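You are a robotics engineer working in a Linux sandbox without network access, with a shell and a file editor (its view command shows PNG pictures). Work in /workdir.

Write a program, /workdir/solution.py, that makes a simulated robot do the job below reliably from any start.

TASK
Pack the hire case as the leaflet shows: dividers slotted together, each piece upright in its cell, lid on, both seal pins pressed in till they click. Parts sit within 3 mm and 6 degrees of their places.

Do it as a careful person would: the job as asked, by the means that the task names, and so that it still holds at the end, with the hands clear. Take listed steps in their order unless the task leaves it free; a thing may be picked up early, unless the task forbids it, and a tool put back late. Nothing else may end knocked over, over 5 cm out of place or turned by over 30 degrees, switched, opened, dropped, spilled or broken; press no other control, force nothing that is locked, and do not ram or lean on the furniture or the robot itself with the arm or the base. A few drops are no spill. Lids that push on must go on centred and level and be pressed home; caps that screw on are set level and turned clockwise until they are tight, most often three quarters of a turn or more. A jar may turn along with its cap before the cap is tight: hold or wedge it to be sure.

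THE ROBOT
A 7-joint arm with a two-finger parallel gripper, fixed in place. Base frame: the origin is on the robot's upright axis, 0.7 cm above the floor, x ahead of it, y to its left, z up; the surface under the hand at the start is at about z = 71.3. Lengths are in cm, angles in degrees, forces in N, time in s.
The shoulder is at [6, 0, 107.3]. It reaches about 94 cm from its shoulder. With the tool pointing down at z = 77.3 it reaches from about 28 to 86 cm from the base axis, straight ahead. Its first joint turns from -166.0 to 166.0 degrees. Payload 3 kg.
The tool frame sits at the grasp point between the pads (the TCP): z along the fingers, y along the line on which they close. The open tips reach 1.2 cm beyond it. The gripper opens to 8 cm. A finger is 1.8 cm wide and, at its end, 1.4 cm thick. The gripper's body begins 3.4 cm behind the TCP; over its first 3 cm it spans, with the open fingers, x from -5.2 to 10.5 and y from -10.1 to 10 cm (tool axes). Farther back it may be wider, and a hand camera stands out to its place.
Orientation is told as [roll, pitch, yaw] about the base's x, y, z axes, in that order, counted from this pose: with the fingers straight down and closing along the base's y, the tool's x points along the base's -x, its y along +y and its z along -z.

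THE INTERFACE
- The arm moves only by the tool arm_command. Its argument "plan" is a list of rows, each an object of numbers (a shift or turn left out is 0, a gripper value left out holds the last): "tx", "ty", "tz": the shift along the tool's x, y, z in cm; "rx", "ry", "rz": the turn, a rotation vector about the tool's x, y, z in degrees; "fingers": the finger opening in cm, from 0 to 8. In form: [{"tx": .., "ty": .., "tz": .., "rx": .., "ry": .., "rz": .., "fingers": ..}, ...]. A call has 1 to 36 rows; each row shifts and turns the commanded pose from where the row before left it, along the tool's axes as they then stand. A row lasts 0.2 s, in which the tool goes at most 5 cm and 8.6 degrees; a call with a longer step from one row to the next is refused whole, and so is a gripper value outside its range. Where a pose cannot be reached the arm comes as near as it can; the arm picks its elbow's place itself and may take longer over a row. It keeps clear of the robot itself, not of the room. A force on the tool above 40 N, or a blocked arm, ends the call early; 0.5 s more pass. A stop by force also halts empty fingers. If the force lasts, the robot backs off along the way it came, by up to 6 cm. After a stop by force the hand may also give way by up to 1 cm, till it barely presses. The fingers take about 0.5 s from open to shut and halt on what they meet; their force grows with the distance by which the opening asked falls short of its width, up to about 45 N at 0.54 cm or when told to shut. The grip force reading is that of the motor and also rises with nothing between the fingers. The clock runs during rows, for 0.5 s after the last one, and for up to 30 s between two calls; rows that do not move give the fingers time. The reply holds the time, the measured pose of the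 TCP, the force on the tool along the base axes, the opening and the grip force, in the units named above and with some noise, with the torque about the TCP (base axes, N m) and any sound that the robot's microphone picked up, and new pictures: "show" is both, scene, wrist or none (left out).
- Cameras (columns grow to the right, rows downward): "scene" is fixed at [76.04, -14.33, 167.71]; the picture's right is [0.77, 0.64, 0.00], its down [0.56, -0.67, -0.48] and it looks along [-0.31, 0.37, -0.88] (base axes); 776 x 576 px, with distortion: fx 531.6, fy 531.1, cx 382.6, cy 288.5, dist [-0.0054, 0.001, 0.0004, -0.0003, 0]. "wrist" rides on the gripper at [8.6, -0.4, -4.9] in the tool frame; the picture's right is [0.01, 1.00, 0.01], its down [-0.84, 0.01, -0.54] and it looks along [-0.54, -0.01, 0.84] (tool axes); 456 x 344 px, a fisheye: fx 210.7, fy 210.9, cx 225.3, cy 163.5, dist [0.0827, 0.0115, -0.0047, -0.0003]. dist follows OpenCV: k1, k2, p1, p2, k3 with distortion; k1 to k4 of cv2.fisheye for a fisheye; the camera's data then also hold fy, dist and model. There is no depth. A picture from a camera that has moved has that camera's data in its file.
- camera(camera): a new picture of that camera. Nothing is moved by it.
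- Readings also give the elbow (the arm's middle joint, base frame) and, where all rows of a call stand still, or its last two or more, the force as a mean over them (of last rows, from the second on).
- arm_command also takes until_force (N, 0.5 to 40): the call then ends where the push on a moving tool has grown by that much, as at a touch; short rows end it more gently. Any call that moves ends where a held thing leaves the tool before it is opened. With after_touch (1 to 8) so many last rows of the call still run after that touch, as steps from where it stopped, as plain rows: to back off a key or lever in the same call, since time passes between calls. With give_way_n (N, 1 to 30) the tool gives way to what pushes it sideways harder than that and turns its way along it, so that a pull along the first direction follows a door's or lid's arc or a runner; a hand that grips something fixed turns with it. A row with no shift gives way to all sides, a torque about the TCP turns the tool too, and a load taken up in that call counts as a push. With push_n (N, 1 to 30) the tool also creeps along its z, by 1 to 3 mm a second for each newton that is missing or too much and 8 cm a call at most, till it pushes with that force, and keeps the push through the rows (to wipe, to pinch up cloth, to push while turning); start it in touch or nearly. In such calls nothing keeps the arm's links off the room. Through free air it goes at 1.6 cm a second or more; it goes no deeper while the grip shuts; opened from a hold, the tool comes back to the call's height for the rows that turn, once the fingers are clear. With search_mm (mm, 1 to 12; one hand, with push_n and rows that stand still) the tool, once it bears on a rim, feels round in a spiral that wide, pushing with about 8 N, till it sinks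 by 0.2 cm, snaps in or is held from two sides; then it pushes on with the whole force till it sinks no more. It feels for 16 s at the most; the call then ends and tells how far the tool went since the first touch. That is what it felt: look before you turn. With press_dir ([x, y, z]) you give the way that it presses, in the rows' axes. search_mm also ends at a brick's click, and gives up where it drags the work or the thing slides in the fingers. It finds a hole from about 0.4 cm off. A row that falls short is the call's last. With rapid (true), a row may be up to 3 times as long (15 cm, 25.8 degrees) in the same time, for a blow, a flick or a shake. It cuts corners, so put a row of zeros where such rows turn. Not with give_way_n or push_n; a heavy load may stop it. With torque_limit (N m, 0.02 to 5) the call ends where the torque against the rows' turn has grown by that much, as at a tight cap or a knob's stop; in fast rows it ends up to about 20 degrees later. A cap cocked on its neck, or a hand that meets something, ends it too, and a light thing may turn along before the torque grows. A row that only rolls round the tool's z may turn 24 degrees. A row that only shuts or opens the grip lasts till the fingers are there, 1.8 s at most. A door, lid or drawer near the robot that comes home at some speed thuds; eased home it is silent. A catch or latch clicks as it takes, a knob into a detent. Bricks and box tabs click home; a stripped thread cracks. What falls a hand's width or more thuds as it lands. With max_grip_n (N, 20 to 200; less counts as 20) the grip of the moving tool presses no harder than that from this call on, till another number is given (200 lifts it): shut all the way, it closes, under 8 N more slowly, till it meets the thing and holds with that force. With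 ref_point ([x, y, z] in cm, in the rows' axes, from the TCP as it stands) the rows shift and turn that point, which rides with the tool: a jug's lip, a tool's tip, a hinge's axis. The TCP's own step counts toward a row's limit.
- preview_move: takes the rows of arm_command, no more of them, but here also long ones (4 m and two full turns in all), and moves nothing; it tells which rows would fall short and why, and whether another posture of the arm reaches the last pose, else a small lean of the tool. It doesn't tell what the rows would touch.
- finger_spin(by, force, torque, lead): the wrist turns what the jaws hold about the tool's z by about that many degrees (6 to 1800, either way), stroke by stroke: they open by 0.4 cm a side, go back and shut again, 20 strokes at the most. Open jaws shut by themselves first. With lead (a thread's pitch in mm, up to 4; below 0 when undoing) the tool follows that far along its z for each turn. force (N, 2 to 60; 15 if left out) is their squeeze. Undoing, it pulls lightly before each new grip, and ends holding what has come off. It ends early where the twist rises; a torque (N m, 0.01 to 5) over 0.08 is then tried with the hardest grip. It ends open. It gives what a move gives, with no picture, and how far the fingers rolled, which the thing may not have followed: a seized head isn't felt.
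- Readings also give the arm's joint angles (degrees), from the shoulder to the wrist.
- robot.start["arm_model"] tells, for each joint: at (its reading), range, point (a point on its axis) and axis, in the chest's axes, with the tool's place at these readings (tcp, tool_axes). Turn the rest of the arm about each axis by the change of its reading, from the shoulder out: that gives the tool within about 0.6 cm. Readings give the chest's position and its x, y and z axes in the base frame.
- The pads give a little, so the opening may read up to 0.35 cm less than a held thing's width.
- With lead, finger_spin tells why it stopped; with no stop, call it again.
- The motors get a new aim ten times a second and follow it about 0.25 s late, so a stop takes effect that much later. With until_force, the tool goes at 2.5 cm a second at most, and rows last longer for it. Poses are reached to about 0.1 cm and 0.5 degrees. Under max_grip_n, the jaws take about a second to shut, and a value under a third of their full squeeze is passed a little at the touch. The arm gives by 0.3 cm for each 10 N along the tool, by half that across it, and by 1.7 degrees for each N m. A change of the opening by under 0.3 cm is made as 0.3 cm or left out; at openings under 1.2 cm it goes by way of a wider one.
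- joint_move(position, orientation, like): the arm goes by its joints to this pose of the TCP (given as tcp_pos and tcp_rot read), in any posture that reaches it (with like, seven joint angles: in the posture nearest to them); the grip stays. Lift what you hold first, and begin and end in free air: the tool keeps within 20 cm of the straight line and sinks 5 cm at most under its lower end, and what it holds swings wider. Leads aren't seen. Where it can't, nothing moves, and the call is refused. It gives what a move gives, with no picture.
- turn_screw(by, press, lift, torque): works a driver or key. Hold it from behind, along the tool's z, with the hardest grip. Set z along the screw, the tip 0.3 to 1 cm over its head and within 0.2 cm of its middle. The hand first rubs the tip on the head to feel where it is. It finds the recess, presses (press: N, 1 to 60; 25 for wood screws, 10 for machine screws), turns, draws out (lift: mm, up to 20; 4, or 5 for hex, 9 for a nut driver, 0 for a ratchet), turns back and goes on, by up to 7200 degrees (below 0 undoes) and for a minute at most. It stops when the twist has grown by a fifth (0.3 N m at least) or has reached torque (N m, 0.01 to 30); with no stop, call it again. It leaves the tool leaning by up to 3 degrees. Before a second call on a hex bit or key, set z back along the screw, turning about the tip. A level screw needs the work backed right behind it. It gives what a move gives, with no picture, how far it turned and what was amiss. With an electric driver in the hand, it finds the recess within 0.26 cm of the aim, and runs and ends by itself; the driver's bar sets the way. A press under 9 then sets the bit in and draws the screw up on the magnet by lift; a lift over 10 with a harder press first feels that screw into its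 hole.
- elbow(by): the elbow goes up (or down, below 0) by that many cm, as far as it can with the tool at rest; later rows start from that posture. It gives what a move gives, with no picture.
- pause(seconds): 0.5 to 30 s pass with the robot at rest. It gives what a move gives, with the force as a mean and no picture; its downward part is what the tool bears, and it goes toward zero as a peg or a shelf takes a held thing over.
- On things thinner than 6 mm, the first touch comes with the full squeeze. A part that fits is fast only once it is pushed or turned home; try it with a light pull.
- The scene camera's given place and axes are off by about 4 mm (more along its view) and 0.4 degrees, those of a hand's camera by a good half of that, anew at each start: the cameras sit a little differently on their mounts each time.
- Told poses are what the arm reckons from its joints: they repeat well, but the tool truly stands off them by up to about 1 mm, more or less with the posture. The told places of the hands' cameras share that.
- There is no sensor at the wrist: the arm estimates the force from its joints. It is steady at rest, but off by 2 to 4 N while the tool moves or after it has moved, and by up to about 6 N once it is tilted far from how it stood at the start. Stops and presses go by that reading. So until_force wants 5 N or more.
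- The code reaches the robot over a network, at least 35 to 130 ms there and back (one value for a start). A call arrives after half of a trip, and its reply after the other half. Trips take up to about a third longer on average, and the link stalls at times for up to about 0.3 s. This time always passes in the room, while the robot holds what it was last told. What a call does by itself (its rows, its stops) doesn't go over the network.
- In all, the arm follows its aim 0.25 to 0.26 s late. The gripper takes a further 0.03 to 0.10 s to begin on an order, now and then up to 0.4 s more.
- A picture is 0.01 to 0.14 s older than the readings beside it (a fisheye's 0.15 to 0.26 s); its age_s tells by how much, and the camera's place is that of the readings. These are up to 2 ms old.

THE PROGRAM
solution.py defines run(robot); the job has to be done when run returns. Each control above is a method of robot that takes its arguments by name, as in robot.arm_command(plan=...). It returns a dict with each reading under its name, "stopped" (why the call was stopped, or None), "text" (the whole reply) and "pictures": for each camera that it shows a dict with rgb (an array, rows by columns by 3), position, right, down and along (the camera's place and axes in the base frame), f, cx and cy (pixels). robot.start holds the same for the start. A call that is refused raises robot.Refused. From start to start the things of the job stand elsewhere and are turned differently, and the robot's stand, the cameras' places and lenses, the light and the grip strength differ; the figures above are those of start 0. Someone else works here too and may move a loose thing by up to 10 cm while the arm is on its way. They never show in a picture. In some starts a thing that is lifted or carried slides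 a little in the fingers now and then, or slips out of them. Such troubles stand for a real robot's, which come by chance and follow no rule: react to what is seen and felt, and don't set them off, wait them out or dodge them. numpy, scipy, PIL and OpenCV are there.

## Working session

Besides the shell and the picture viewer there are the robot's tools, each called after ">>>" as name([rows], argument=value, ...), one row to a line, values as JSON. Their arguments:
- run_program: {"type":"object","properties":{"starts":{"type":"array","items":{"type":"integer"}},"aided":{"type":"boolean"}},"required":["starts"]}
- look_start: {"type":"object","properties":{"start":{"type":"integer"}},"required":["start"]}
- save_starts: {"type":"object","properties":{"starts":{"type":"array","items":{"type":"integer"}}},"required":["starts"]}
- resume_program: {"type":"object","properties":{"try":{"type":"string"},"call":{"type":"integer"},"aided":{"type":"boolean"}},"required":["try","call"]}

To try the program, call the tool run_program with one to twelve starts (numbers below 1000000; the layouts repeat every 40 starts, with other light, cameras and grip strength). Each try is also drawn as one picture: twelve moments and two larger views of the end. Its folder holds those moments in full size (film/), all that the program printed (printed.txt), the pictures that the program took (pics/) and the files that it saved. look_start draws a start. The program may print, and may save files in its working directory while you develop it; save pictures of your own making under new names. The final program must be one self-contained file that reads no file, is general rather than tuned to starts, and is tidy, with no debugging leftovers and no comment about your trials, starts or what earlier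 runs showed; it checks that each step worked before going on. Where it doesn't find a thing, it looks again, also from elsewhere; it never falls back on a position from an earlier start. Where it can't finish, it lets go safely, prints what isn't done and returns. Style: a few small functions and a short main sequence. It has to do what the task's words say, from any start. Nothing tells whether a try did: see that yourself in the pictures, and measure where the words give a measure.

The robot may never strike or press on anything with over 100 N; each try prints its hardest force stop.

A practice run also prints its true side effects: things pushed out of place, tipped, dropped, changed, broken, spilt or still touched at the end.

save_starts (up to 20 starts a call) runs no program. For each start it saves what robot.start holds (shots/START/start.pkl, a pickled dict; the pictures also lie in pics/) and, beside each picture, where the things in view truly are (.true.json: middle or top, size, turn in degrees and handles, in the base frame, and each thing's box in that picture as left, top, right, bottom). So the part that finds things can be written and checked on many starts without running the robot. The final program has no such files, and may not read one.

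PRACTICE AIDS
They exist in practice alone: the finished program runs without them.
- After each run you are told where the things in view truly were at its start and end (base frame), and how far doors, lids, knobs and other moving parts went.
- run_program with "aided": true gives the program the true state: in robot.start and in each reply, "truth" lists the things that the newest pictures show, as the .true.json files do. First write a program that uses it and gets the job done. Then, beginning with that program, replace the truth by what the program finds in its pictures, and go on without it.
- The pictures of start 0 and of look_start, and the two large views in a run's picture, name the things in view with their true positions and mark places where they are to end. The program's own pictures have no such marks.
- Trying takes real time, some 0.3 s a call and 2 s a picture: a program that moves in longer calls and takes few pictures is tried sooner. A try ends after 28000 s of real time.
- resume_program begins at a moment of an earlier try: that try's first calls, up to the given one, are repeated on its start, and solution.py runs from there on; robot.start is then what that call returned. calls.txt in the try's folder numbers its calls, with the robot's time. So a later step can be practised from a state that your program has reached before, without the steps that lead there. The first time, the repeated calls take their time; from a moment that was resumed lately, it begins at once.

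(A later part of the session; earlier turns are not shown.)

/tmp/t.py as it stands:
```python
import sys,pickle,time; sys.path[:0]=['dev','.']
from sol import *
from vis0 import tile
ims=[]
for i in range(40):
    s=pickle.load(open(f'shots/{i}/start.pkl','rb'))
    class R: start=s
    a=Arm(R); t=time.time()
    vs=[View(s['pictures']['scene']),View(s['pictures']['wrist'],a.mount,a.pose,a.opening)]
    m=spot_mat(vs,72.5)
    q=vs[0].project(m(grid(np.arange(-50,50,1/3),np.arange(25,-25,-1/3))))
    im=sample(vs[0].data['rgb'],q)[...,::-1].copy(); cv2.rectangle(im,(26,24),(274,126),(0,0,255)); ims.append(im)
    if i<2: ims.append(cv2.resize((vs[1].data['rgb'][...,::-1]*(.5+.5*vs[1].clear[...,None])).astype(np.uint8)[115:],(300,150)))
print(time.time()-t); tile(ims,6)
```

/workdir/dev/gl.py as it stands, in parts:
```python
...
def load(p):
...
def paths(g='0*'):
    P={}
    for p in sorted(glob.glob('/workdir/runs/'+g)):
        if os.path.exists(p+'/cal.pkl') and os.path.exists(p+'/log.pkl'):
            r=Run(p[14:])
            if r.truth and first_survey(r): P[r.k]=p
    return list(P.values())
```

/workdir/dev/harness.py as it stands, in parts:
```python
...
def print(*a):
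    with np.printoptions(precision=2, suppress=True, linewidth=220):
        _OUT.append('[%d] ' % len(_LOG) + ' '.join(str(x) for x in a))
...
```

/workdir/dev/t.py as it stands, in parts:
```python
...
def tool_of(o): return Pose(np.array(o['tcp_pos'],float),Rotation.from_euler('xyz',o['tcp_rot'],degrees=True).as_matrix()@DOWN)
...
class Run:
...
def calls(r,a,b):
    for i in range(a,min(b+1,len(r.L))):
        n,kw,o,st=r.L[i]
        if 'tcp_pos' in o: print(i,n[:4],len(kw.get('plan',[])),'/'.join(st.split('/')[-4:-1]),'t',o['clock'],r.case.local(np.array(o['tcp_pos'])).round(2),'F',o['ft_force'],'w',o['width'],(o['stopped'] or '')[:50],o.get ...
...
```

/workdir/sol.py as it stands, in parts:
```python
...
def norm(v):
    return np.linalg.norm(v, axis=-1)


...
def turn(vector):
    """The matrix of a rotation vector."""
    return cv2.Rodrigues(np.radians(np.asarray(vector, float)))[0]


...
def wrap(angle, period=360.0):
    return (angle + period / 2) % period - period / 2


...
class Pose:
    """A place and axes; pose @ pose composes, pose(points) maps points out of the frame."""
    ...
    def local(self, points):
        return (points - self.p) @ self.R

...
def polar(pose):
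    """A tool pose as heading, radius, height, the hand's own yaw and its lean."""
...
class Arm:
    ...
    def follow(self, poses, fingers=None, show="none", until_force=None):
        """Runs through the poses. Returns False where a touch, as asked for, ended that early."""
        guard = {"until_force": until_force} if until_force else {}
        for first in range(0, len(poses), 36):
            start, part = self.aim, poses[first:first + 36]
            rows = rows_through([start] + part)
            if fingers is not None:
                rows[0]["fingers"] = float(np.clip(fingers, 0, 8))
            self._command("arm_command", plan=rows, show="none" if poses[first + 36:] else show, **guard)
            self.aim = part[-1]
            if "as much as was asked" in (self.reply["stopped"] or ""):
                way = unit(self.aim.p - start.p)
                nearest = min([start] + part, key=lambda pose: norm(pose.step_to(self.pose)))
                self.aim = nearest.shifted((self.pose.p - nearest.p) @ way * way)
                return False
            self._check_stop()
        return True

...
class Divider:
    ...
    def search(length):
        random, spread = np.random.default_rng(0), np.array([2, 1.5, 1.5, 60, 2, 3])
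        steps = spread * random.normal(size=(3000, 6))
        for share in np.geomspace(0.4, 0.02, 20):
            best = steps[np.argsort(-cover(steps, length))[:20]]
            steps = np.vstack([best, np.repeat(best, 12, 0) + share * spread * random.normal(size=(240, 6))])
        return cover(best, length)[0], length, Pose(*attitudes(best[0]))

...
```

```bash
cd /workdir && cat > /tmp/x.py <<'E'
exec(open('/workdir/dev/td.py').read())
r=Run('036_start50'); calls(r,488,503)
for i in (492,493,494): print(r.L[i][1], r.L[i][2]['text'][:600])
r=Run('036_start70'); calls(r,100,108)
r=Run('036_start75'); calls(r,176,183)
E
python3 /tmp/x.py | cut -c1-900
```

```text
488 arm_ 7 lift/feel/follow t 1209.4 [ 34.39 -14.96   4.69] F [-0.3, -2.3, 1.8] w 2.04   
490 arm_ 36 bring_pin/go/follow t 1217.3 [-13.78  -0.03  15.11] F [2.9, -2.8, -0.5] w 2.04   
491 arm_ 2 bring_pin/go/follow t 1218.3 [-15.55  -0.26  14.08] F [1.6, -2.7, 0.6] w 2.04   
492 arm_ 9 lower/feel/follow t 1220.7 [-15.52  -0.21   9.56] F [2.7, -2.4, 0.4] w 2.04   
493 arm_ 7 lower/feel/follow t 1222.6 [-15.49  -0.26   7.5 ] F [0.3, -2.8, 0.6] w 2.02   
494 arm_ 23 sink/feel/follow t 1226.8 [-16.07  -0.08   5.49] F [1.9, -1.7, 2.3] w 2.04 stopped in row 18: the force on the tool changed b  
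495 arm_ 4 bring_pin/release/grip t 1228.5 [-16.07  -0.09   5.47] F [2.0, -1.8, -0.1] w 4.14   
496 arm_ 5 release/shift/follow t 1230.1 [-16.02  -0.13   8.5 ] F [1.6, -1.7, -0.6] w 4.14   
497 arm_ 16 look_at/look_from/follow t 1233.9 [-13.83   0.76  12.58] F [0.6, -1.9, 0.9] w 8.0   P
498 arm_ 24 press/go/follow t 1239.3 [-14.99  -0.22  11.63] F [0.5, -1.0, -0.6] w 0.0   
499 arm_ 3 lower/feel/follow t 1240.5 [-14.97  -0.24  10.19] F [-0.8, -0.5, 1.3] w 0.0   
500 arm_ 7 lower/feel/follow t 1242.5 [-15.01  -0.24   8.11] F [-0.9, -0.3, 1.6] w 0.0   
501 arm_ 19 sink/feel/follow t 1247.0 [-14.99  -0.26   6.75] F [-1.0, -1.9, 5.9] w 0.0 stopped in row 19: the force on the tool changed b snap 
502 arm_ 6 press/shift/follow t 1248.7 [-14.94  -0.24  10.72] F [-0.5, -1.9, 0.6] w 0.0   
503 arm_ 20 look_at/look_from/follow t 1253.3 [ -8.12 -13.81  18.44] F [1.9, -1.0, 0.9] w 8.0   P
{'plan': [{'tx': 0.31658273881196747, 'ty': 0.0, 'tz': 0.3772950078974389, 'rx': 0.0, 'ry': 0.0, 'rz': 0.0}, {'tx': 0.3165827388119766, 'ty': 0.0, 'tz': 0.3772950078974498, 'rx': 0.0, 'ry': 0.0, 'rz': 0.0}, {'tx': 0.31658273881196747, 'ty': 0.0, 'tz': 0.3772950078974389, 'rx': 0.0, 'ry': 0.0, 'rz': 0.0}, {'tx': 0.31658273881196747, 'ty': 0.0, 'tz': 0.3772950078974389, 'rx': 0.0, 'ry': 0.0, 'rz': 0.0}, {'tx': 0.3165827388119766, 'ty': 0.0, 'tz': 0.3772950078974498, 'rx': 0.0, 'ry': 0.0, 'rz': 0.0}, {'tx': 0.31658273881196747, 'ty': 0.0, 'tz': 0.3772950078974389, 'rx': 0.0, 'ry': 0.0, 'rz': 0.0}, {'tx': 0.31658273881196747, 'ty': 0.0, 'tz': 0.3772950078974389, 'rx': 0.0, 'ry': 0.0, 'rz': 0.0}, {'tx': 0.3165827388119766, 'ty': 0.0, 'tz': 0.3772950078974498, 'rx': 0.0, 'ry': 0.0, 'rz': 0.0}, {'tx': 0.31658273881196747, 'ty': 0.0, 'tz': 0.3772950078974389, 'rx': 0.0, 'ry': 0.0, 'rz': 0.0}], '
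tcp_pos: [39.3, 46.77, 81.63]
tcp_rot: [0.0, -39.9, -41.4]
ft_force: [2.7, -2.4, 0.4]
wrist_torque: [0.28, 0.47, -0.17]
width: 2.04
grasp_force: 34.9
joint angles: [113.8, 52.2, -52.6, 114.0, 2.8, 44.6, 108.4]
elbow: [0.68, 28.3, 122.69]
joints allow a turn about the tool's z of: [30.0, -350.0]
chest position: [-0.0, 0.01, 107.31]
chest axes: [[1.0, 0.0, 0.0], [0.0, 1.0, 0.0], [0.0, 0.0, 1.0]]
{'plan': [{'tx': 0.1879881027973367, 'ty': -0.0037921069570615927, 'tz': 0.21523282514171466, 'rx': 0.0, 'ry': 0.0, 'rz': 0.0}, {'tx': 0.18798810279732756, 'ty': -0.0037921069570615927, 'tz': 0.21523282514170378, 'rx': 0.0, 'ry': 0.0, 'rz': 0.0}, {'tx': 0.1879881027973367, 'ty': -0.0037921069570615927, 'tz': 0.21523282514171466, 'rx': 0.0, 'ry': 0.0, 'rz': 0.0}, {'tx': 0.18798810279732805, 'ty': -0.0037921069570716203, 'tz': 0.21523282514170336, 'rx': 0.0, 'ry': 0.0, 'rz': 0.0}, {'tx': 0.1879881027973367, 'ty': -0.0037921069570615927, 'tz': 0.21523282514171466, 'rx': 0.0, 'ry': 0.0, 'rz': 0.0}, {'tx': 0.18798810279732756, 'ty': -0.0037921069570615927, 'tz': 0.21523282514170378, 'rx': 0.0, 'ry': 0.0, 'rz': 0.0}, {'tx': 0.1879881027973367, 'ty': -0.0037921069570615927, 'tz': 0.21523282514171466, 'rx': 0.0, 'ry': 0.0, 'rz': 0.0}], 'show': 'none', 'until_force': 7} clock: 1222.6
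tcp_pos: [39.29, 46.71, 79.57]
tcp_rot: [-0.1, -40.0, -41.4]
ft_force: [0.3, -2.8, 0.6]
wrist_torque: [0.27, 0.18, 0.06]
width: 2.02
grasp_force: 34.0
joint angles: [116.1, 58.3, -54.5, 113.1, 11.2, 43.9, 104.0]
elbow: [-0.9, 29.4, 119.81]
joints allow a turn about the tool's z of: [30.0, -350.0]
chest position: [-0.0, 0.01, 107.31]
chest axes: [[1.0, 0.0, 0.0], [0.0, 1.0, 0.0], [0.0, 0.0, 1.0]]
{'plan': [{'tx': 0.09501983246392137, 'ty': 0.0, 'tz': 0.11324214508480117, 'rx': 0.0, 'ry': 0.0, 'rz': 0.0}, {'tx': 0.09501983246391224, 'ty': 0.0, 'tz': 0.11324214508479027, 'rx': 0.0, 'ry': 0.0, 'rz': 0.0}, {'tx': 0.09501983246392137, 'ty': 0.0, 'tz': 0.11324214508480117, 'rx': 0.0, 'ry': 0.0, 'rz': 0.0}, {'tx': 0.09501983246391224, 'ty': 0.0, 'tz': 0.11324214508479027, 'rx': 0.0, 'ry': 0.0, 'rz': 0.0}, {'tx': 0.09501983246392137, 'ty': 0.0, 'tz': 0.11324214508480117, 'rx': 0.0, 'ry': 0.0, 'rz': 0.0}, {'tx': 0.09501983246392137, 'ty': 0.0, 'tz': 0.11324214508480117, 'rx': 0.0, 'ry': 0.0, 'rz': 0.0}, {'tx': 0.09501983246391224, 'ty': 0.0, 'tz': 0.11324214508479027, 'rx': 0.0, 'ry': 0.0, 'rz': 0.0}, {'tx': 0.09501983246392137, 'ty': 0.0, 'tz': 0.11324214508480117, 'rx': 0.0, 'ry': 0.0, 'rz': 0.0}, {'tx': 0.09501983246391224, 'ty': 0.0, 'tz': 0.11324214508479027, 'rx': 0.0, 'ry': 0.0, 'r
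tcp_pos: [38.98, 47.23, 77.56]
tcp_rot: [0.1, -39.7, -41.4]
ft_force: [1.9, -1.7, 2.3]
wrist_torque: [0.11, 0.15, 0.01]
width: 2.04
grasp_force: 34.1
joint angles: [114.7, 60.3, -52.4, 111.5, 12.0, 42.9, 104.9]
elbow: [-0.6, 29.89, 118.6]
joints allow a turn about the tool's z of: [30.0, -350.0]
chest position: [-0.0, 0.01, 107.31]
chest axes: [[1.0, 0.0, 0.0], [0.0, 1.0, 0.0], [0.0, 0.0, 1.0]]
stopped in row 18: the force on the tool changed by as much as was asked; the commanded pose now lies on the row's line, as far along as the tool got
100 arm_ 21 look_at/look_from/follow t 300.6 [-36.17 -21.42  13.97] F [-1.3, -0.3, 2.3] w 7.96   P
101 arm_ 6 look_at/look_from/follow t 302.4 [-36.2  -16.08  13.96] F [0.9, -0.2, 2.7] w 7.96   P
102 arm_ 9 pinch_divider/go/follow t 304.8 [-30.61 -14.38   8.73] F [1.2, -0.4, 0.4] w 0.97   
103 arm_ 8 lower/feel/follow t 306.9 [-30.52 -14.32   5.28] F [0.3, 0.4, 1.7] w 0.97   
104 arm_ 7 lower/feel/follow t 308.9 [-30.57 -14.43   3.29] F [1.7, 0.1, 0.1] w 0.97   
105 arm_ 6 take/close_on/grip t 310.4 [-30.54 -14.23   3.9 ] F [1.5, -3.6, 15.0] w 0.21 stopped in row 4: the force on the tool passed its  
106 arm_ 4 let_go/go/follow t 311.7 [-30.63 -14.46  11.36] F [0.0, -0.4, 0.6] w 0.21   
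107 arm_ 12 lower/feel/follow t 314.7 [-30.61 -14.45   5.87] F [0.1, -0.9, 0.8] w 0.21   
108 arm_ 7 lower/feel/follow t 316.0 [-30.62 -14.43   5.33] F [-0.2, -1.0, 1.0] w 0.21 stopped in row 4: the force on the tool changed by  
176 arm_ 6 insert_divider/feel/follow t 653.2 [ 0.21 -0.68  7.81] F [0.4, 1.2, 2.7] w 0.31   
177 arm_ 2 insert_divider/feel/follow t 654.1 [ 0.22 -0.97  7.6 ] F [3.2, 2.8, 2.6] w 0.31   
178 arm_ 2 insert_divider/feel/follow t 655.1 [ 0.23 -0.9   7.26] F [3.4, 5.7, 3.0] w 0.31   
179 arm_ 2 insert_divider/feel/follow t 656.0 [ 0.22 -0.75  6.86] F [1.1, 1.0, 4.9] w 0.31   
180 arm_ 23 sink/feel/follow t 660.1 [ 0.11 -0.75  3.69] F [0.2, 0.5, 2.6] w 0.31 stopped in row 18: the force on the tool passed it  
181 arm_ 19 let_go/go/follow t 664.5 [-28.75  -2.94  12.06] F [1.4, 2.6, 1.6] w 0.31   
182 arm_ 4 lower/feel/follow t 665.8 [-28.82  -2.9   10.21] F [0.9, -1.5, 3.9] w 0.31   
183 arm_ 7 lower/feel/follow t 667.8 [-28.85  -2.94   8.22] F [0.3, 1.9, 1.7] w 0.31   
```

```bash
cd /workdir && cat dev/acc.py; cat > /tmp/x.py <<'E'
exec(open('/workdir/dev/td.py').read())
r=Run('036_start50')
for i in r.idx:
    if i<400 or i>570: continue
    T=r.L[i][2].get('truth') or []
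    c=[t for t in T if 'case' in t['name'] and 'lid' not in t['name']]
    if not c: continue
    c=c[0]; P=Pose(np.array(c['centre']),turn((r.case.yaw+wrap(c['yaw']-r.case.yaw,180))*Z))
    out=[]
    for t in T:
        if 'glass' in t['name'] or 'pot' in t['name']:
            q=P.local(np.array(t['centre']))/r.scale
            if abs(q[0])<12 and abs(q[1])<9:
                e=np.array([wrap(q[0]-3,6),wrap(q[1],6)])
                if norm(e)>.15 or t['tilt']>1: out.append((t['name'][:2],q[:2].round(2).tolist(),t['tilt']))
    print(i,r.L[i][3].split('/')[2:4],r.case.local(P.p).round(2),round(P.yaw-r.case.yaw,1),out)
E
python3 /tmp/x.py | cut -c1-250; awk -F'[][]' '$2>395 && $2<445' runs/036_start50/out.txt | cut -c1-200
```

```text
exec(open('/workdir/dev/td.py').read())
def acc(T,s):
    D=[t for t in T if 'divider' in t['name']]; c=np.mean([t['centre'] for t in D],0)
    yaw=np.mean([wrap(t['yaw']-D[0]['yaw'],90) for t in D])+D[0]['yaw']; F=Pose(c,turn(yaw*Z))
    E=[norm([wrap(p[0]-3*s,6*s),wrap(p[1],6*s)]) for t in T if t not in D for p in [F.local(np.array(t['centre']))]]
    return len(T),'max %.2f'%max(E),'tilt',max(t['tilt'] for t in T),'dz %.1f'%np.ptp([t['centre'][2] for t in D])
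for r in runs(sys.argv[1]):
    if not hasattr(r,"scale"): print(r.path[14:],"no cal"); continue
    T=[l[2]['truth'] for l in r.L if len(l[2].get('truth') or [])>=16]
    txt=open(r.path+'/out.txt').read()
    print(r.path[14:],acc(T[-1],r.scale) if T else '','snaps',sum('snap' in str(l[2].get('heard')) for l in r.L),'thuds',sum('thud' in str(l[2].get('heard')) for l in r.L),'sealed' in txt, sorted({(round(float(a)),round(float(b))) for a,b,c in re.findall(r'\] pin \[ *(\S+) +(\S+).* (\S+)\n',txt[:txt.find('floor')]) if float(c)>.58}))
[399]   drawn in [-0.18 -2.82  0.6 ]
[407]   down [-0.09 -0.01 -0.11] [-0.1   0.17  0.07] 4.68
[410]   track [-0.1  -0.01  0.  ] 0.13 0.57
[410]   seen [0.08 0.  ] 0.96
[412] sauce pot [41.94 -1.86 -0.23] 14 grasp [77. -6.  8. -5.] 2.6 relook [-0.01  0.08] 0.49
[416]   drawn in [-3.57 -0.48  0.6 ]
[424]   down [ 0.14  0.02 -0.07] [-0.1  -0.16 -0.01] 4.63
[427]   track [ 0.1  -0.11  0.  ] -0.06 0.81
[427]   seen [-0.13  0.33] 1.0
[435]   down [ 0.   -0.06  0.01] [-0.2   0.   -0.12] 4.65
[438]   seen [0.02 0.  ] 1.0
[442] lid [-31.13   3.89  -0.12] -1 1.8 0.77
```

```bash
cd /workdir && cat > /tmp/x.py <<'E'
exec(open('/workdir/dev/td.py').read())
r=Run('036_start50'); s=r.scale; last=None
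for i in r.idx:
    if i<400: continue
    T=r.L[i][2].get('truth') or []
    D=[t for t in T if 'divider' in t['name']]
    if len(D)<5: continue
    c=np.mean([t['centre'] for t in D],0); yaw=r.case.yaw+np.mean([wrap(t['yaw']-r.case.yaw,90) for t in D]); P=Pose(c,turn(yaw*Z))
    out=[]
    for t in T:
        if 'glass' in t['name'] or 'pot' in t['name']:
            q=P.local(np.array(t['centre']))/r.scale
            if abs(q[0])<12 and abs(q[1])<9:
                e=np.array([wrap(q[0]-3,6),wrap(q[1],6)])
                if norm(e)>.2 or t['tilt']>1: out.append((t['name'][:2],q[:2].round(2).tolist(),t['tilt']))
    if out!=last: print(i,r.L[i][3].split('/')[2:4],r.case.local(P.p).round(2),round(P.yaw-r.case.yaw,1),out)
    last=out
E
python3 /tmp/x.py | cut -c1-250 | head -30
```

```text
409 ['cup_is_in', 'look_at'] [ 0.1  -0.18  2.33] -0.1 []
497 ['pin_is_in', 'look_along'] [-0.39 -0.13  2.33] -0.5 [('sh', [-2.63, -6.02], 0), ('sh', [3.21, 6.02], 0), ('sh', [3.26, -6.05], 0), ('vo', [-2.73, 0.02], 0), ('vo', [9.2, -0.06], 0), ('vo', [3.17, 0.12], 0), ('vo', [-8.7, -0.15], 0), ('sa', [-8.8
503 ['bring_pin', 'take_pin'] [-0.38 -0.12  2.33] -0.5 [('sh', [-2.65, -6.03], 0), ('sh', [3.27, 6.07], 0), ('sh', [3.25, -6.07], 0), ('vo', [-2.74, 0.01], 0), ('vo', [-8.72, -0.16], 0), ('sa', [-8.81, 5.88], 0), ('sa', [9.35, -6.04], 0), ('sa', [-8.
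562 ['pin_is_in', 'look_along'] [-0.35 -0.09  2.33] -0.5 [('sh', [-2.68, -6.06], 0), ('sh', [3.24, 6.04], 0), ('sh', [3.29, -6.03], 0), ('vo', [-2.77, -0.02], 0), ('vo', [-8.75, -0.19], 0), ('sa', [-8.84, 5.85], 0), ('sa', [9.32, -6.07], 0), ('sa', [
625 ['pin_is_in', 'look_along'] [-0.32 -0.07  2.33] -0.5 [('sh', [-2.7, -6.08], 0), ('sh', [3.26, -6.05], 0), ('vo', [-2.8, -0.05], 0), ('vo', [3.17, 0.12], 0), ('vo', [-8.77, -0.21], 0), ('sa', [-8.87, 5.83], 0), ('sa', [9.29, -6.1], 0), ('sa', [-8.
683 ['pin_is_in', 'look_along'] [-0.32 -0.07  2.33] -0.5 [('sh', [-2.7, -6.08], 0), ('sh', [3.26, -6.05], 0), ('vo', [-2.8, -0.05], 0), ('vo', [3.17, 0.12], 0), ('vo', [-8.7, -0.15], 0), ('sa', [-8.87, 5.83], 0), ('sa', [9.29, -6.1], 0), ('sa', [-8.7
741 ['pin_is_in', 'look_along'] [-0.32 -0.07  2.33] -0.5 [('sh', [-2.7, -6.08], 0), ('sh', [3.26, -6.05], 0), ('vo', [-2.8, -0.05], 0), ('vo', [9.2, -0.06], 0), ('vo', [3.17, 0.12], 0), ('vo', [-8.7, -0.15], 0), ('sa', [-8.87, 5.83], 0), ('sa', [9.37
```

```bash
cd /workdir && cat > /tmp/x.py <<'E'
exec(open('/workdir/dev/td.py').read())
rows=[]
for p in sorted(glob.glob('/workdir/runs/0[123]*')):
    if not os.path.exists(p+'/log.pkl'): continue
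    L=pickle.load(open(p+'/log.pkl','rb'))
    for i,(n,kw,o,st) in enumerate(L):
        if n=='arm_command' and o['stopped'] and 'as much' in o['stopped'] and 'sink' in st:
            j=i-1
            while 'tcp_pos' not in L[j][2]: j-=1
            d=np.subtract(o['tcp_pos'],L[j][2]['tcp_pos'])
            key='/'.join(st.split('/')[2:-3])
            rows.append((key,p[14:],i,norm(d[:2]),d[2],np.subtract(o['ft_force'],L[j][2]['ft_force'])))
import collections
G=collections.defaultdict(list)
for r in rows: G[r[0]].append(r)
for k,v in G.items():
    a=np.array([x[3] for x in v]); print(k,len(v),np.percentile(a,[50,90,99,100]).round(2))
for x in sorted(G['bring_pin/seat/set_down'],key=lambda x:-x[3])[:12]: print(x[1:])
for x in sorted(G['pin_is_in/press'],key=lambda x:-x[3])[:6]: print(x[1:])
for x in sorted(G['bring_lid/seat/set_down'],key=lambda x:-x[3])[:6]: print(x[1:])
E
python3 /tmp/x.py | cut -c1-250; grep -h -B1 "seen.*\n\|pressed.*snap" runs/03*/out.txt | grep seen | awk '{print $5}' | sort | uniq -c | head -30
```

```text
 104 [0.04 0.08 0.09 0.11]
pack_cup 48 [0.05 0.09 0.12 0.12]
stand_pin/lay_out_pin 1 [0.01 0.01 0.01 0.01]
stand_pin 1 [0.07 0.07 0.07 0.07]
bring_divider/<genexpr>/insert_divider 27 [0.04 0.09 0.11 0.11]
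bring_cup/set_down 31 [0.04 0.07 0.08 0.09]
cup_is_in/set_down 52 [0.06 0.11 0.13 0.13]
bring_lid/set_down 2 [0.03 0.03 0.03 0.03]
bring_pin/take_pin/lay_out_pin/set_down 4 [0.04 0.07 0.08 0.08]
bring_pin/set_down 4 [0.09 0.16 0.19 0.19]
let_go/set_down 1 [0.04 0.04 0.04 0.04]
pin_is_in 3 [0.06 0.08 0.08 0.08]
bring_divider/<genexpr>/insert_divider/sink 404 [0.05 0.09 0.12 0.16]
bring_cup/set_down/sink 631 [0.04 0.08 0.13 0.17]
bring_lid/set_down/sink 33 [0.06 0.09 0.12 0.12]
bring_pin/take_pin/lay_out_pin/move_pin/set_down/sink 23 [0.02 0.04 0.08 0.09]
bring_pin/set_down/sink 70 [0.06 0.14 0.17 0.17]
pin_is_in/press/sink 77 [0.04 0.08 0.1  0.12]
cup_is_in/set_down/sink 101 [0.04 0.08 0.11 0.12]
let_go/set_down/sink 32 [0.05 0.09 0.11 0.11]
<genexpr>/insert_divider/sink 26 [0.05 0.07 0.08 0.09]
sink 55 [0.04 0.08 0.09 0.09]
set_down/sink 4 [0.05 0.06 0.07 0.07]
feel 1 [0.09 0.09 0.09 0.09]
bring_divider/take_divider/raise_divider/let_go/set_down/sink 100 [0.06 0.1  0.13 0.13]
bring_pin/take_pin/put_aside/let_go/set_down/sink 76 [0.05 0.08 0.13 0.13]
bring_divider/take_divider/raise_divider/sink 76 [0.03 0.06 0.14 0.15]
bring_cup/take_cup/put_aside/let_go/set_down/sink 16 [0.07 0.1  0.1  0.1 ]
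bring_divider/take_divider/raise_divider/tip_off_handle/sink 21 [0.02 0.04 0.05 0.05]
bring_divider/take_divider/raise_divider/scoop/skim/sink 13 [0.03 0.06 0.09 0.1 ]
bring_divider/take_divider/shove_divider/skim/sink 3 [0.04 0.05 0.05 0.05]
bring_divider/take_divider/raise_divider/tip_off_handle/skim/sink 28 [0.03 0.06 0.08 0.08]
bring_cup/bring_cup/take_cup/lift/sink 15 [0.12 0.23 0.37 0.4 ]
bring_cup/bring_cup/take_cup/put_aside/let_go/set_down/sink 4 [0.06 0.12 0.13 0.14]
bring_cup/bring_cup/set_down/sink 14 [0.05 0.06 0.11 0.12]
bring_pin/take_pin/put_aside/put_aside/let_go/set_down/sink 2 [0.05 0.06 0.07 0.07]
bring_cup/bring_cup/take_cup/put_aside/put_aside/let_go/set_down/sink 12 [0.05 0.07 0.13 0.14]
put_aside/let_go/set_down/sink 6 [0.05 0.07 0.07 0.07]
bring_lid/seat/set_down/sink 18 [0.05 0.11 0.13 0.14]
bring_pin/seat/set_down/sink 65 [0.05 0.11 0.34 0.61]
      6 -0.01
      2 -0.02
      6 -0.03
      4 -0.04
      4 -0.05
      5 -0.06
      5 -0.08
      2 -0.09
      3 -0.1
      3 -0.12
      1 -0.13
      1 -0.16
      1 -0.22
      1 -0.23
      2 0.39
      1 0.48]
      2 0.54]
      1 0.55]
      1 0.59]
      1 0.62]
      1 0.65]
      1 0.66]
      1 0.69]
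      2 0.72]
      2 0.75]
      3 0.76]
      1 0.82]
      1 0.84]
      1 0.86]
      1 0.87]grep: warning: stray \ before n
```

```bash
cd /workdir && cat >> /tmp/x.py <<'E'
print('----')
for x in sorted(G['bring_pin/seat/set_down/sink'],key=lambda x:-x[3])[:5]: print(x[1:])
Z_=[]
for p in sorted(glob.glob('/workdir/runs/0[23]*/out.txt')):
    L=open(p).read().splitlines()
    for a,b,c in zip(L,L[1:],L[2:]):
        if 'pressed' in c and 'down' in a and 'seen' in b and 'snap' in c:
            Z_.append((float(re.search(r'down \[(.*?)\]',a).group(1).split()[2]),float(re.search(r'seen \[(.*?)\]',b).group(1).split()[2])))
Z_=np.array(Z_); print(len(Z_),np.percentile(Z_,[0,5,25,50,75,95,100],axis=0).T)
E
python3 /tmp/x.py | sed -n '/----/,$p' | cut -c1-250; cat runs/036_start50/printed.txt | head; grep -n "^49[3-5]" runs/036_start50/calls.txt | cut -c1-200
```

```text
----
('036_start50', 494, np.float64(0.6053924347066102), np.float64(-2.009999999999991), array([1.6, 1.1, 1.7]))
('036_start70', 571, np.float64(0.1843908891458573), np.float64(-2.239999999999995), array([1.4, 0.2, 0.4]))
('033_start49', 568, np.float64(0.14422205101856242), np.float64(-1.9200000000000017), array([4.4, 1.2, 1. ]))
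('033_start94', 542, np.float64(0.14035668847618243), np.float64(-2.3900000000000006), array([-3.2, -2.7,  0.6]))
('033_start55', 586, np.float64(0.13928388277184256), np.float64(-2.1299999999999955), array([2.6, 0.9, 2.1]))
71 [[0.38  0.415 0.45  0.51  0.67  0.72  0.77 ]
 [0.5   0.54  0.685 0.76  0.89  1.065 1.12 ]]
cpu 73 calls 808 pics 221
493:493 1222.6 s arm_command
494:494 1226.8 s arm_command
495:495 1228.5 s arm_command
```

```bash
cd /workdir && cat > /tmp/x.py <<'E'
exec(open('/workdir/dev/td.py').read())
Q=[]
for p in sorted(glob.glob('/workdir/runs/03*')):
    if not os.path.exists(p+'/log.pkl'): continue
    L=pickle.load(open(p+'/log.pkl','rb'))
    q=np.array([l[2]['joint angles'] for l in L if 'joint angles' in l[2]]); st=[(i,l[3]) for i,l in enumerate(L) if 'joint angles' in l[2]]
    bad=np.flatnonzero((q[:,5]<0)|(abs(q[:,4])>100))
    if len(bad): print(p[14:],len(bad),[(st[i][0],st[i][1].split('/')[-3],q[i][[2,4,5]].round().tolist()) for i in bad[[0,-1]]], sum('out of reach' in l[2]['text'] for l in L if l[0]=='arm_command'))
print(L[0][2]['arm_model']['range'])
r=Run('036_start71')
k=[i for i,l in enumerate(r.L) if l[0]=='arm_command' and 'out of reach' in l[2]['text']][0]
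for i in range(k-12,k+5):
    o=r.L[i][2]
    if 'tcp_pos' in o: print(i,'/'.join(r.L[i][3].split('/')[-4:-1]),polar(tool_of(o)).round(),o['joint angles'])
print(r.L[k][2]['text'][-400:])
E
python3 /tmp/x.py | cut -c1-250
```

```text
030_start0 2 [(364, 'feel', [-36.0, -25.0, -0.0]), (365, 'close_on', [-36.0, -25.0, -0.0])] 0
030_start2 12 [(423, 'feel', [-6.0, -23.0, -4.0]), (480, 'feel', [-3.0, -20.0, -3.0])] 0
030_start22 5 [(276, 'feel', [-6.0, 107.0, 9.0]), (280, 'shift', [-7.0, 107.0, 9.0])] 0
030_start23 8 [(232, 'feel', [-11.0, -29.0, -2.0]), (482, 'feel', [148.0, 13.0, -3.0])] 0
030_start24 5 [(639, 'look_from', [-31.0, -97.0, -3.0]), (645, 'feel', [40.0, -114.0, 18.0])] 0
030_start7 4 [(398, 'feel', [5.0, 50.0, -2.0]), (402, 'feel', [10.0, 51.0, -5.0])] 0
030_start8 1 [(340, 'look_from', [4.0, -11.0, -8.0]), (340, 'look_from', [4.0, -11.0, -8.0])] 0
031_start16 11 [(117, 'feel', [-10.0, -9.0, -5.0]), (392, 'feel', [-31.0, 105.0, 11.0])] 1
031_start22 4 [(214, 'look_from', [-8.0, -13.0, -10.0]), (385, 'go', [-0.0, -45.0, -3.0])] 0
031_start25 12 [(105, 'look_from', [64.0, 43.0, -33.0]), (177, 'go', [7.0, -4.0, -22.0])] 4
031_start30 8 [(59, 'look_from', [-46.0, -26.0, -4.0]), (410, 'close_on', [-51.0, 106.0, 25.0])] 0
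031_start5 3 [(179, 'look_from', [-22.0, -36.0, -20.0]), (181, 'look_from', [0.0, -41.0, -3.0])] 0
031_start9 4 [(380, 'feel', [18.0, 65.0, -1.0]), (387, 'release', [-6.0, 45.0, -0.0])] 1
032_start43 5 [(434, 'feel', [2.0, 15.0, -4.0]), (475, 'close_on', [11.0, 41.0, -6.0])] 0
032_start45 21 [(447, 'feel', [-2.0, -24.0, -1.0]), (523, 'shift', [15.0, 2.0, -4.0])] 0
032_start46 7 [(252, 'feel', [0.0, -2.0, -0.0]), (523, 'feel', [-44.0, 131.0, 21.0])] 0
032_start49 13 [(457, 'look_from', [-70.0, -39.0, -31.0]), (492, 'go', [-70.0, -40.0, -26.0])] 0
032_start51 4 [(444, 'feel', [7.0, 104.0, 1.0]), (507, 'close_on', [0.0, 15.0, -1.0])] 0
032_start53 7 [(310, 'feel', [-4.0, 62.0, -1.0]), (465, 'feel', [-8.0, -129.0, 32.0])] 0
032_start62 18 [(263, 'go', [27.0, 93.0, -1.0]), (511, 'go', [-58.0, -10.0, -27.0])] 1
032_start63 15 [(293, 'feel', [11.0, 1.0, -3.0]), (511, 'feel', [-59.0, -34.0, -6.0])] 0
032_start67 7 [(502, 'feel', [-1.0, -69.0, -2.0]), (563, 'feel', [62.0, -160.0, 37.0])] 0
032_start77 13 [(270, 'feel', [11.0, -34.0, -6.0]), (450, 'feel', [11.0, 12.0, -6.0])] 0
033_start55 11 [(33, 'feel', [2.0, 17.0, -0.0]), (602, 'close_on', [-24.0, 101.0, 10.0])] 0
033_start56 7 [(305, 'feel', [-23.0, 102.0, 5.0]), (494, 'feel', [-13.0, 109.0, 2.0])] 0
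033_start57 22 [(517, 'look_from', [66.0, -149.0, 25.0]), (560, 'go', [73.0, -142.0, 18.0])] 0
033_start58 17 [(382, 'feel', [17.0, 105.0, 5.0]), (594, 'shift', [43.0, 49.0, -7.0])] 0
033_start60 9 [(211, 'feel', [-4.0, 102.0, 1.0]), (462, 'feel', [-61.0, -22.0, -9.0])] 0
033_start65 9 [(471, 'look_from', [38.0, -160.0, 38.0]), (529, 'feel', [37.0, -164.0, 48.0])] 1
033_start68 21 [(292, 'look_from', [-1.0, -160.0, 29.0]), (549, 'feel', [4.0, 25.0, -3.0])] 0
033_start77 19 [(295, 'feel', [13.0, -21.0, -6.0]), (526, 'feel', [33.0, 68.0, -13.0])] 0
033_start94 2 [(504, 'feel', [6.0, 42.0, -3.0]), (505, 'feel', [10.0, 42.0, -6.0])] 0
035_start57 7 [(12, 'go', [-72.0, -22.0, -27.0]), (18, 'go', [-76.0, -26.0, -25.0])] 0
036_start50 7 [(632, 'feel', [6.0, 33.0, -2.0]), (762, 'release', [4.0, 3.0, -2.0])] 0
036_start52 14 [(362, 'feel', [-4.0, -41.0, -3.0]), (571, 'feel', [1.0, 88.0, -2.0])] 0
036_start59 2 [(103, 'feel', [1.0, 1.0, -2.0]), (104, 'release', [0.0, 1.0, -2.0])] 0
036_start66 9 [(458, 'feel', [10.0, 49.0, -4.0]), (481, 'feel', [50.0, -157.0, 42.0])] 0
036_start70 8 [(377, 'feel', [-33.0, 17.0, -0.0]), (565, 'feel', [-20.0, -138.0, 29.0])] 0
036_start71 35 [(442, 'look_from', [-7.0, -143.0, 32.0]), (479, 'look_from', [-8.0, -160.0, -33.0])] 11
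036_start72 1 [(363, 'look_from', [-26.0, -44.0, -12.0]), (363, 'look_from', [-26.0, -44.0, -12.0])] 0
036_start74 16 [(440, 'feel', [10.0, -33.0, -3.0]), (590, 'feel', [-51.0, -2.0, -32.0])] 0
036_start75 9 [(467, 'look_from', [12.0, 106.0, 2.0]), (842, 'look_from', [66.0, 36.0, -30.0])] 0
036_start78 4 [(331, 'feel', [9.0, 56.0, -1.0]), (335, 'feel', [12.0, 58.0, -2.0])] 0
[[-164.0, 164.0], [-99.0, 99.0], [-164.0, 164.0], [6.0, 174.0], [-164.0, 164.0], [-33.0, 179.0], [-209.0, 119.0]]
447 draw_in/feel/follow [ 69.  37.  75. 156. -18. -41.] [82.4, 21.6, -6.3, 154.9, -148.5, 40.8, 0.1]
448 draw_in/feel/follow [ 70.  43.  75. 155. -19. -41.] [83.2, 24.9, -7.6, 146.3, -146.1, 35.8, -3.2]
451 lift/feel/follow [ 70.  43.  78. 155. -19. -41.] [83.1, 19.2, -8.5, 148.5, -144.0, 33.0, -7.1]
452 let_go/go/follow [ 19.  50.  85.  29.  12. -22.] [2.7, 25.6, 0.7, 125.1, -121.8, -19.8, 81.7]
453 lower/feel/follow [ 19.  50.  78.  29.  12. -22.] [-20.5, 37.9, 23.5, 125.3, -120.3, -5.8, 69.6]
454 lower/feel/follow [ 19.  50.  75.  29.  12. -22.] [-24.2, 42.4, 27.2, 124.1, -123.4, -2.3, 69.9]
455 sink/feel/follow [ 19.  50.  74.  29.  12. -22.] [-25.6, 44.8, 28.6, 123.4, -124.9, -0.6, 69.9]
456 let_go/release/grip [ 19.  50.  74.  29.  12. -22.] [-24.6, 44.5, 27.3, 123.2, -123.7, -1.6, 69.3]
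457 release/shift/follow [ 19.  50.  77.  29.  12. -22.] [-20.2, 38.2, 23.0, 125.5, -118.2, -6.1, 67.6]
458 let_go/go/follow [ 19.  50.  87.  29.  12. -22.] [14.3, 22.6, -11.2, 124.2, -123.4, -25.6, 86.5]
459 look_at/look_from/follow [ 18.  50.  88.  24.  10. -15.] [19.6, 26.9, -12.5, 112.7, -145.3, -32.6, 118.2]
460 let_go/go/follow [ 18.  50.  88.  24.  10. -15.] [19.7, 26.8, -12.5, 112.7, -145.3, -32.6, 118.2]
461 look_at/look_from/follow [ 19.  51.  88.  26.  10. -14.] [21.5, 27.7, -12.9, 111.3, -146.8, -33.3, 118.1]
462 let_go/go/follow [ 19.  51.  88.  26.  10. -14.] [21.4, 27.6, -12.9, 111.3, -146.8, -33.3, 118.1]
463 look_at/look_from/follow [ 20.  51.  88.  29.   9. -14.] [22.5, 28.1, -12.6, 110.6, -147.7, -33.0, 117.0]
asp_force: 0.1
joint angles: [19.6, 26.9, -12.5, 112.7, -145.3, -32.6, 118.2]
elbow: [26.8, 5.5, 131.9]
out of reach, approached as far as the arm can: row 4 (row 4: joint 6, 7 at its end (1 is at the shoulder); short by 0.6 cm and 6.0 degrees)
joints allow a turn about the tool's z of: [0.0, -340.0]
chest position: [0.0, -0.0, 107.3]
chest axes: [[1.0, 0.0, 0.0], [0.0, 1.0, 0.0], [0.0, 0.0, 1.0]]
```

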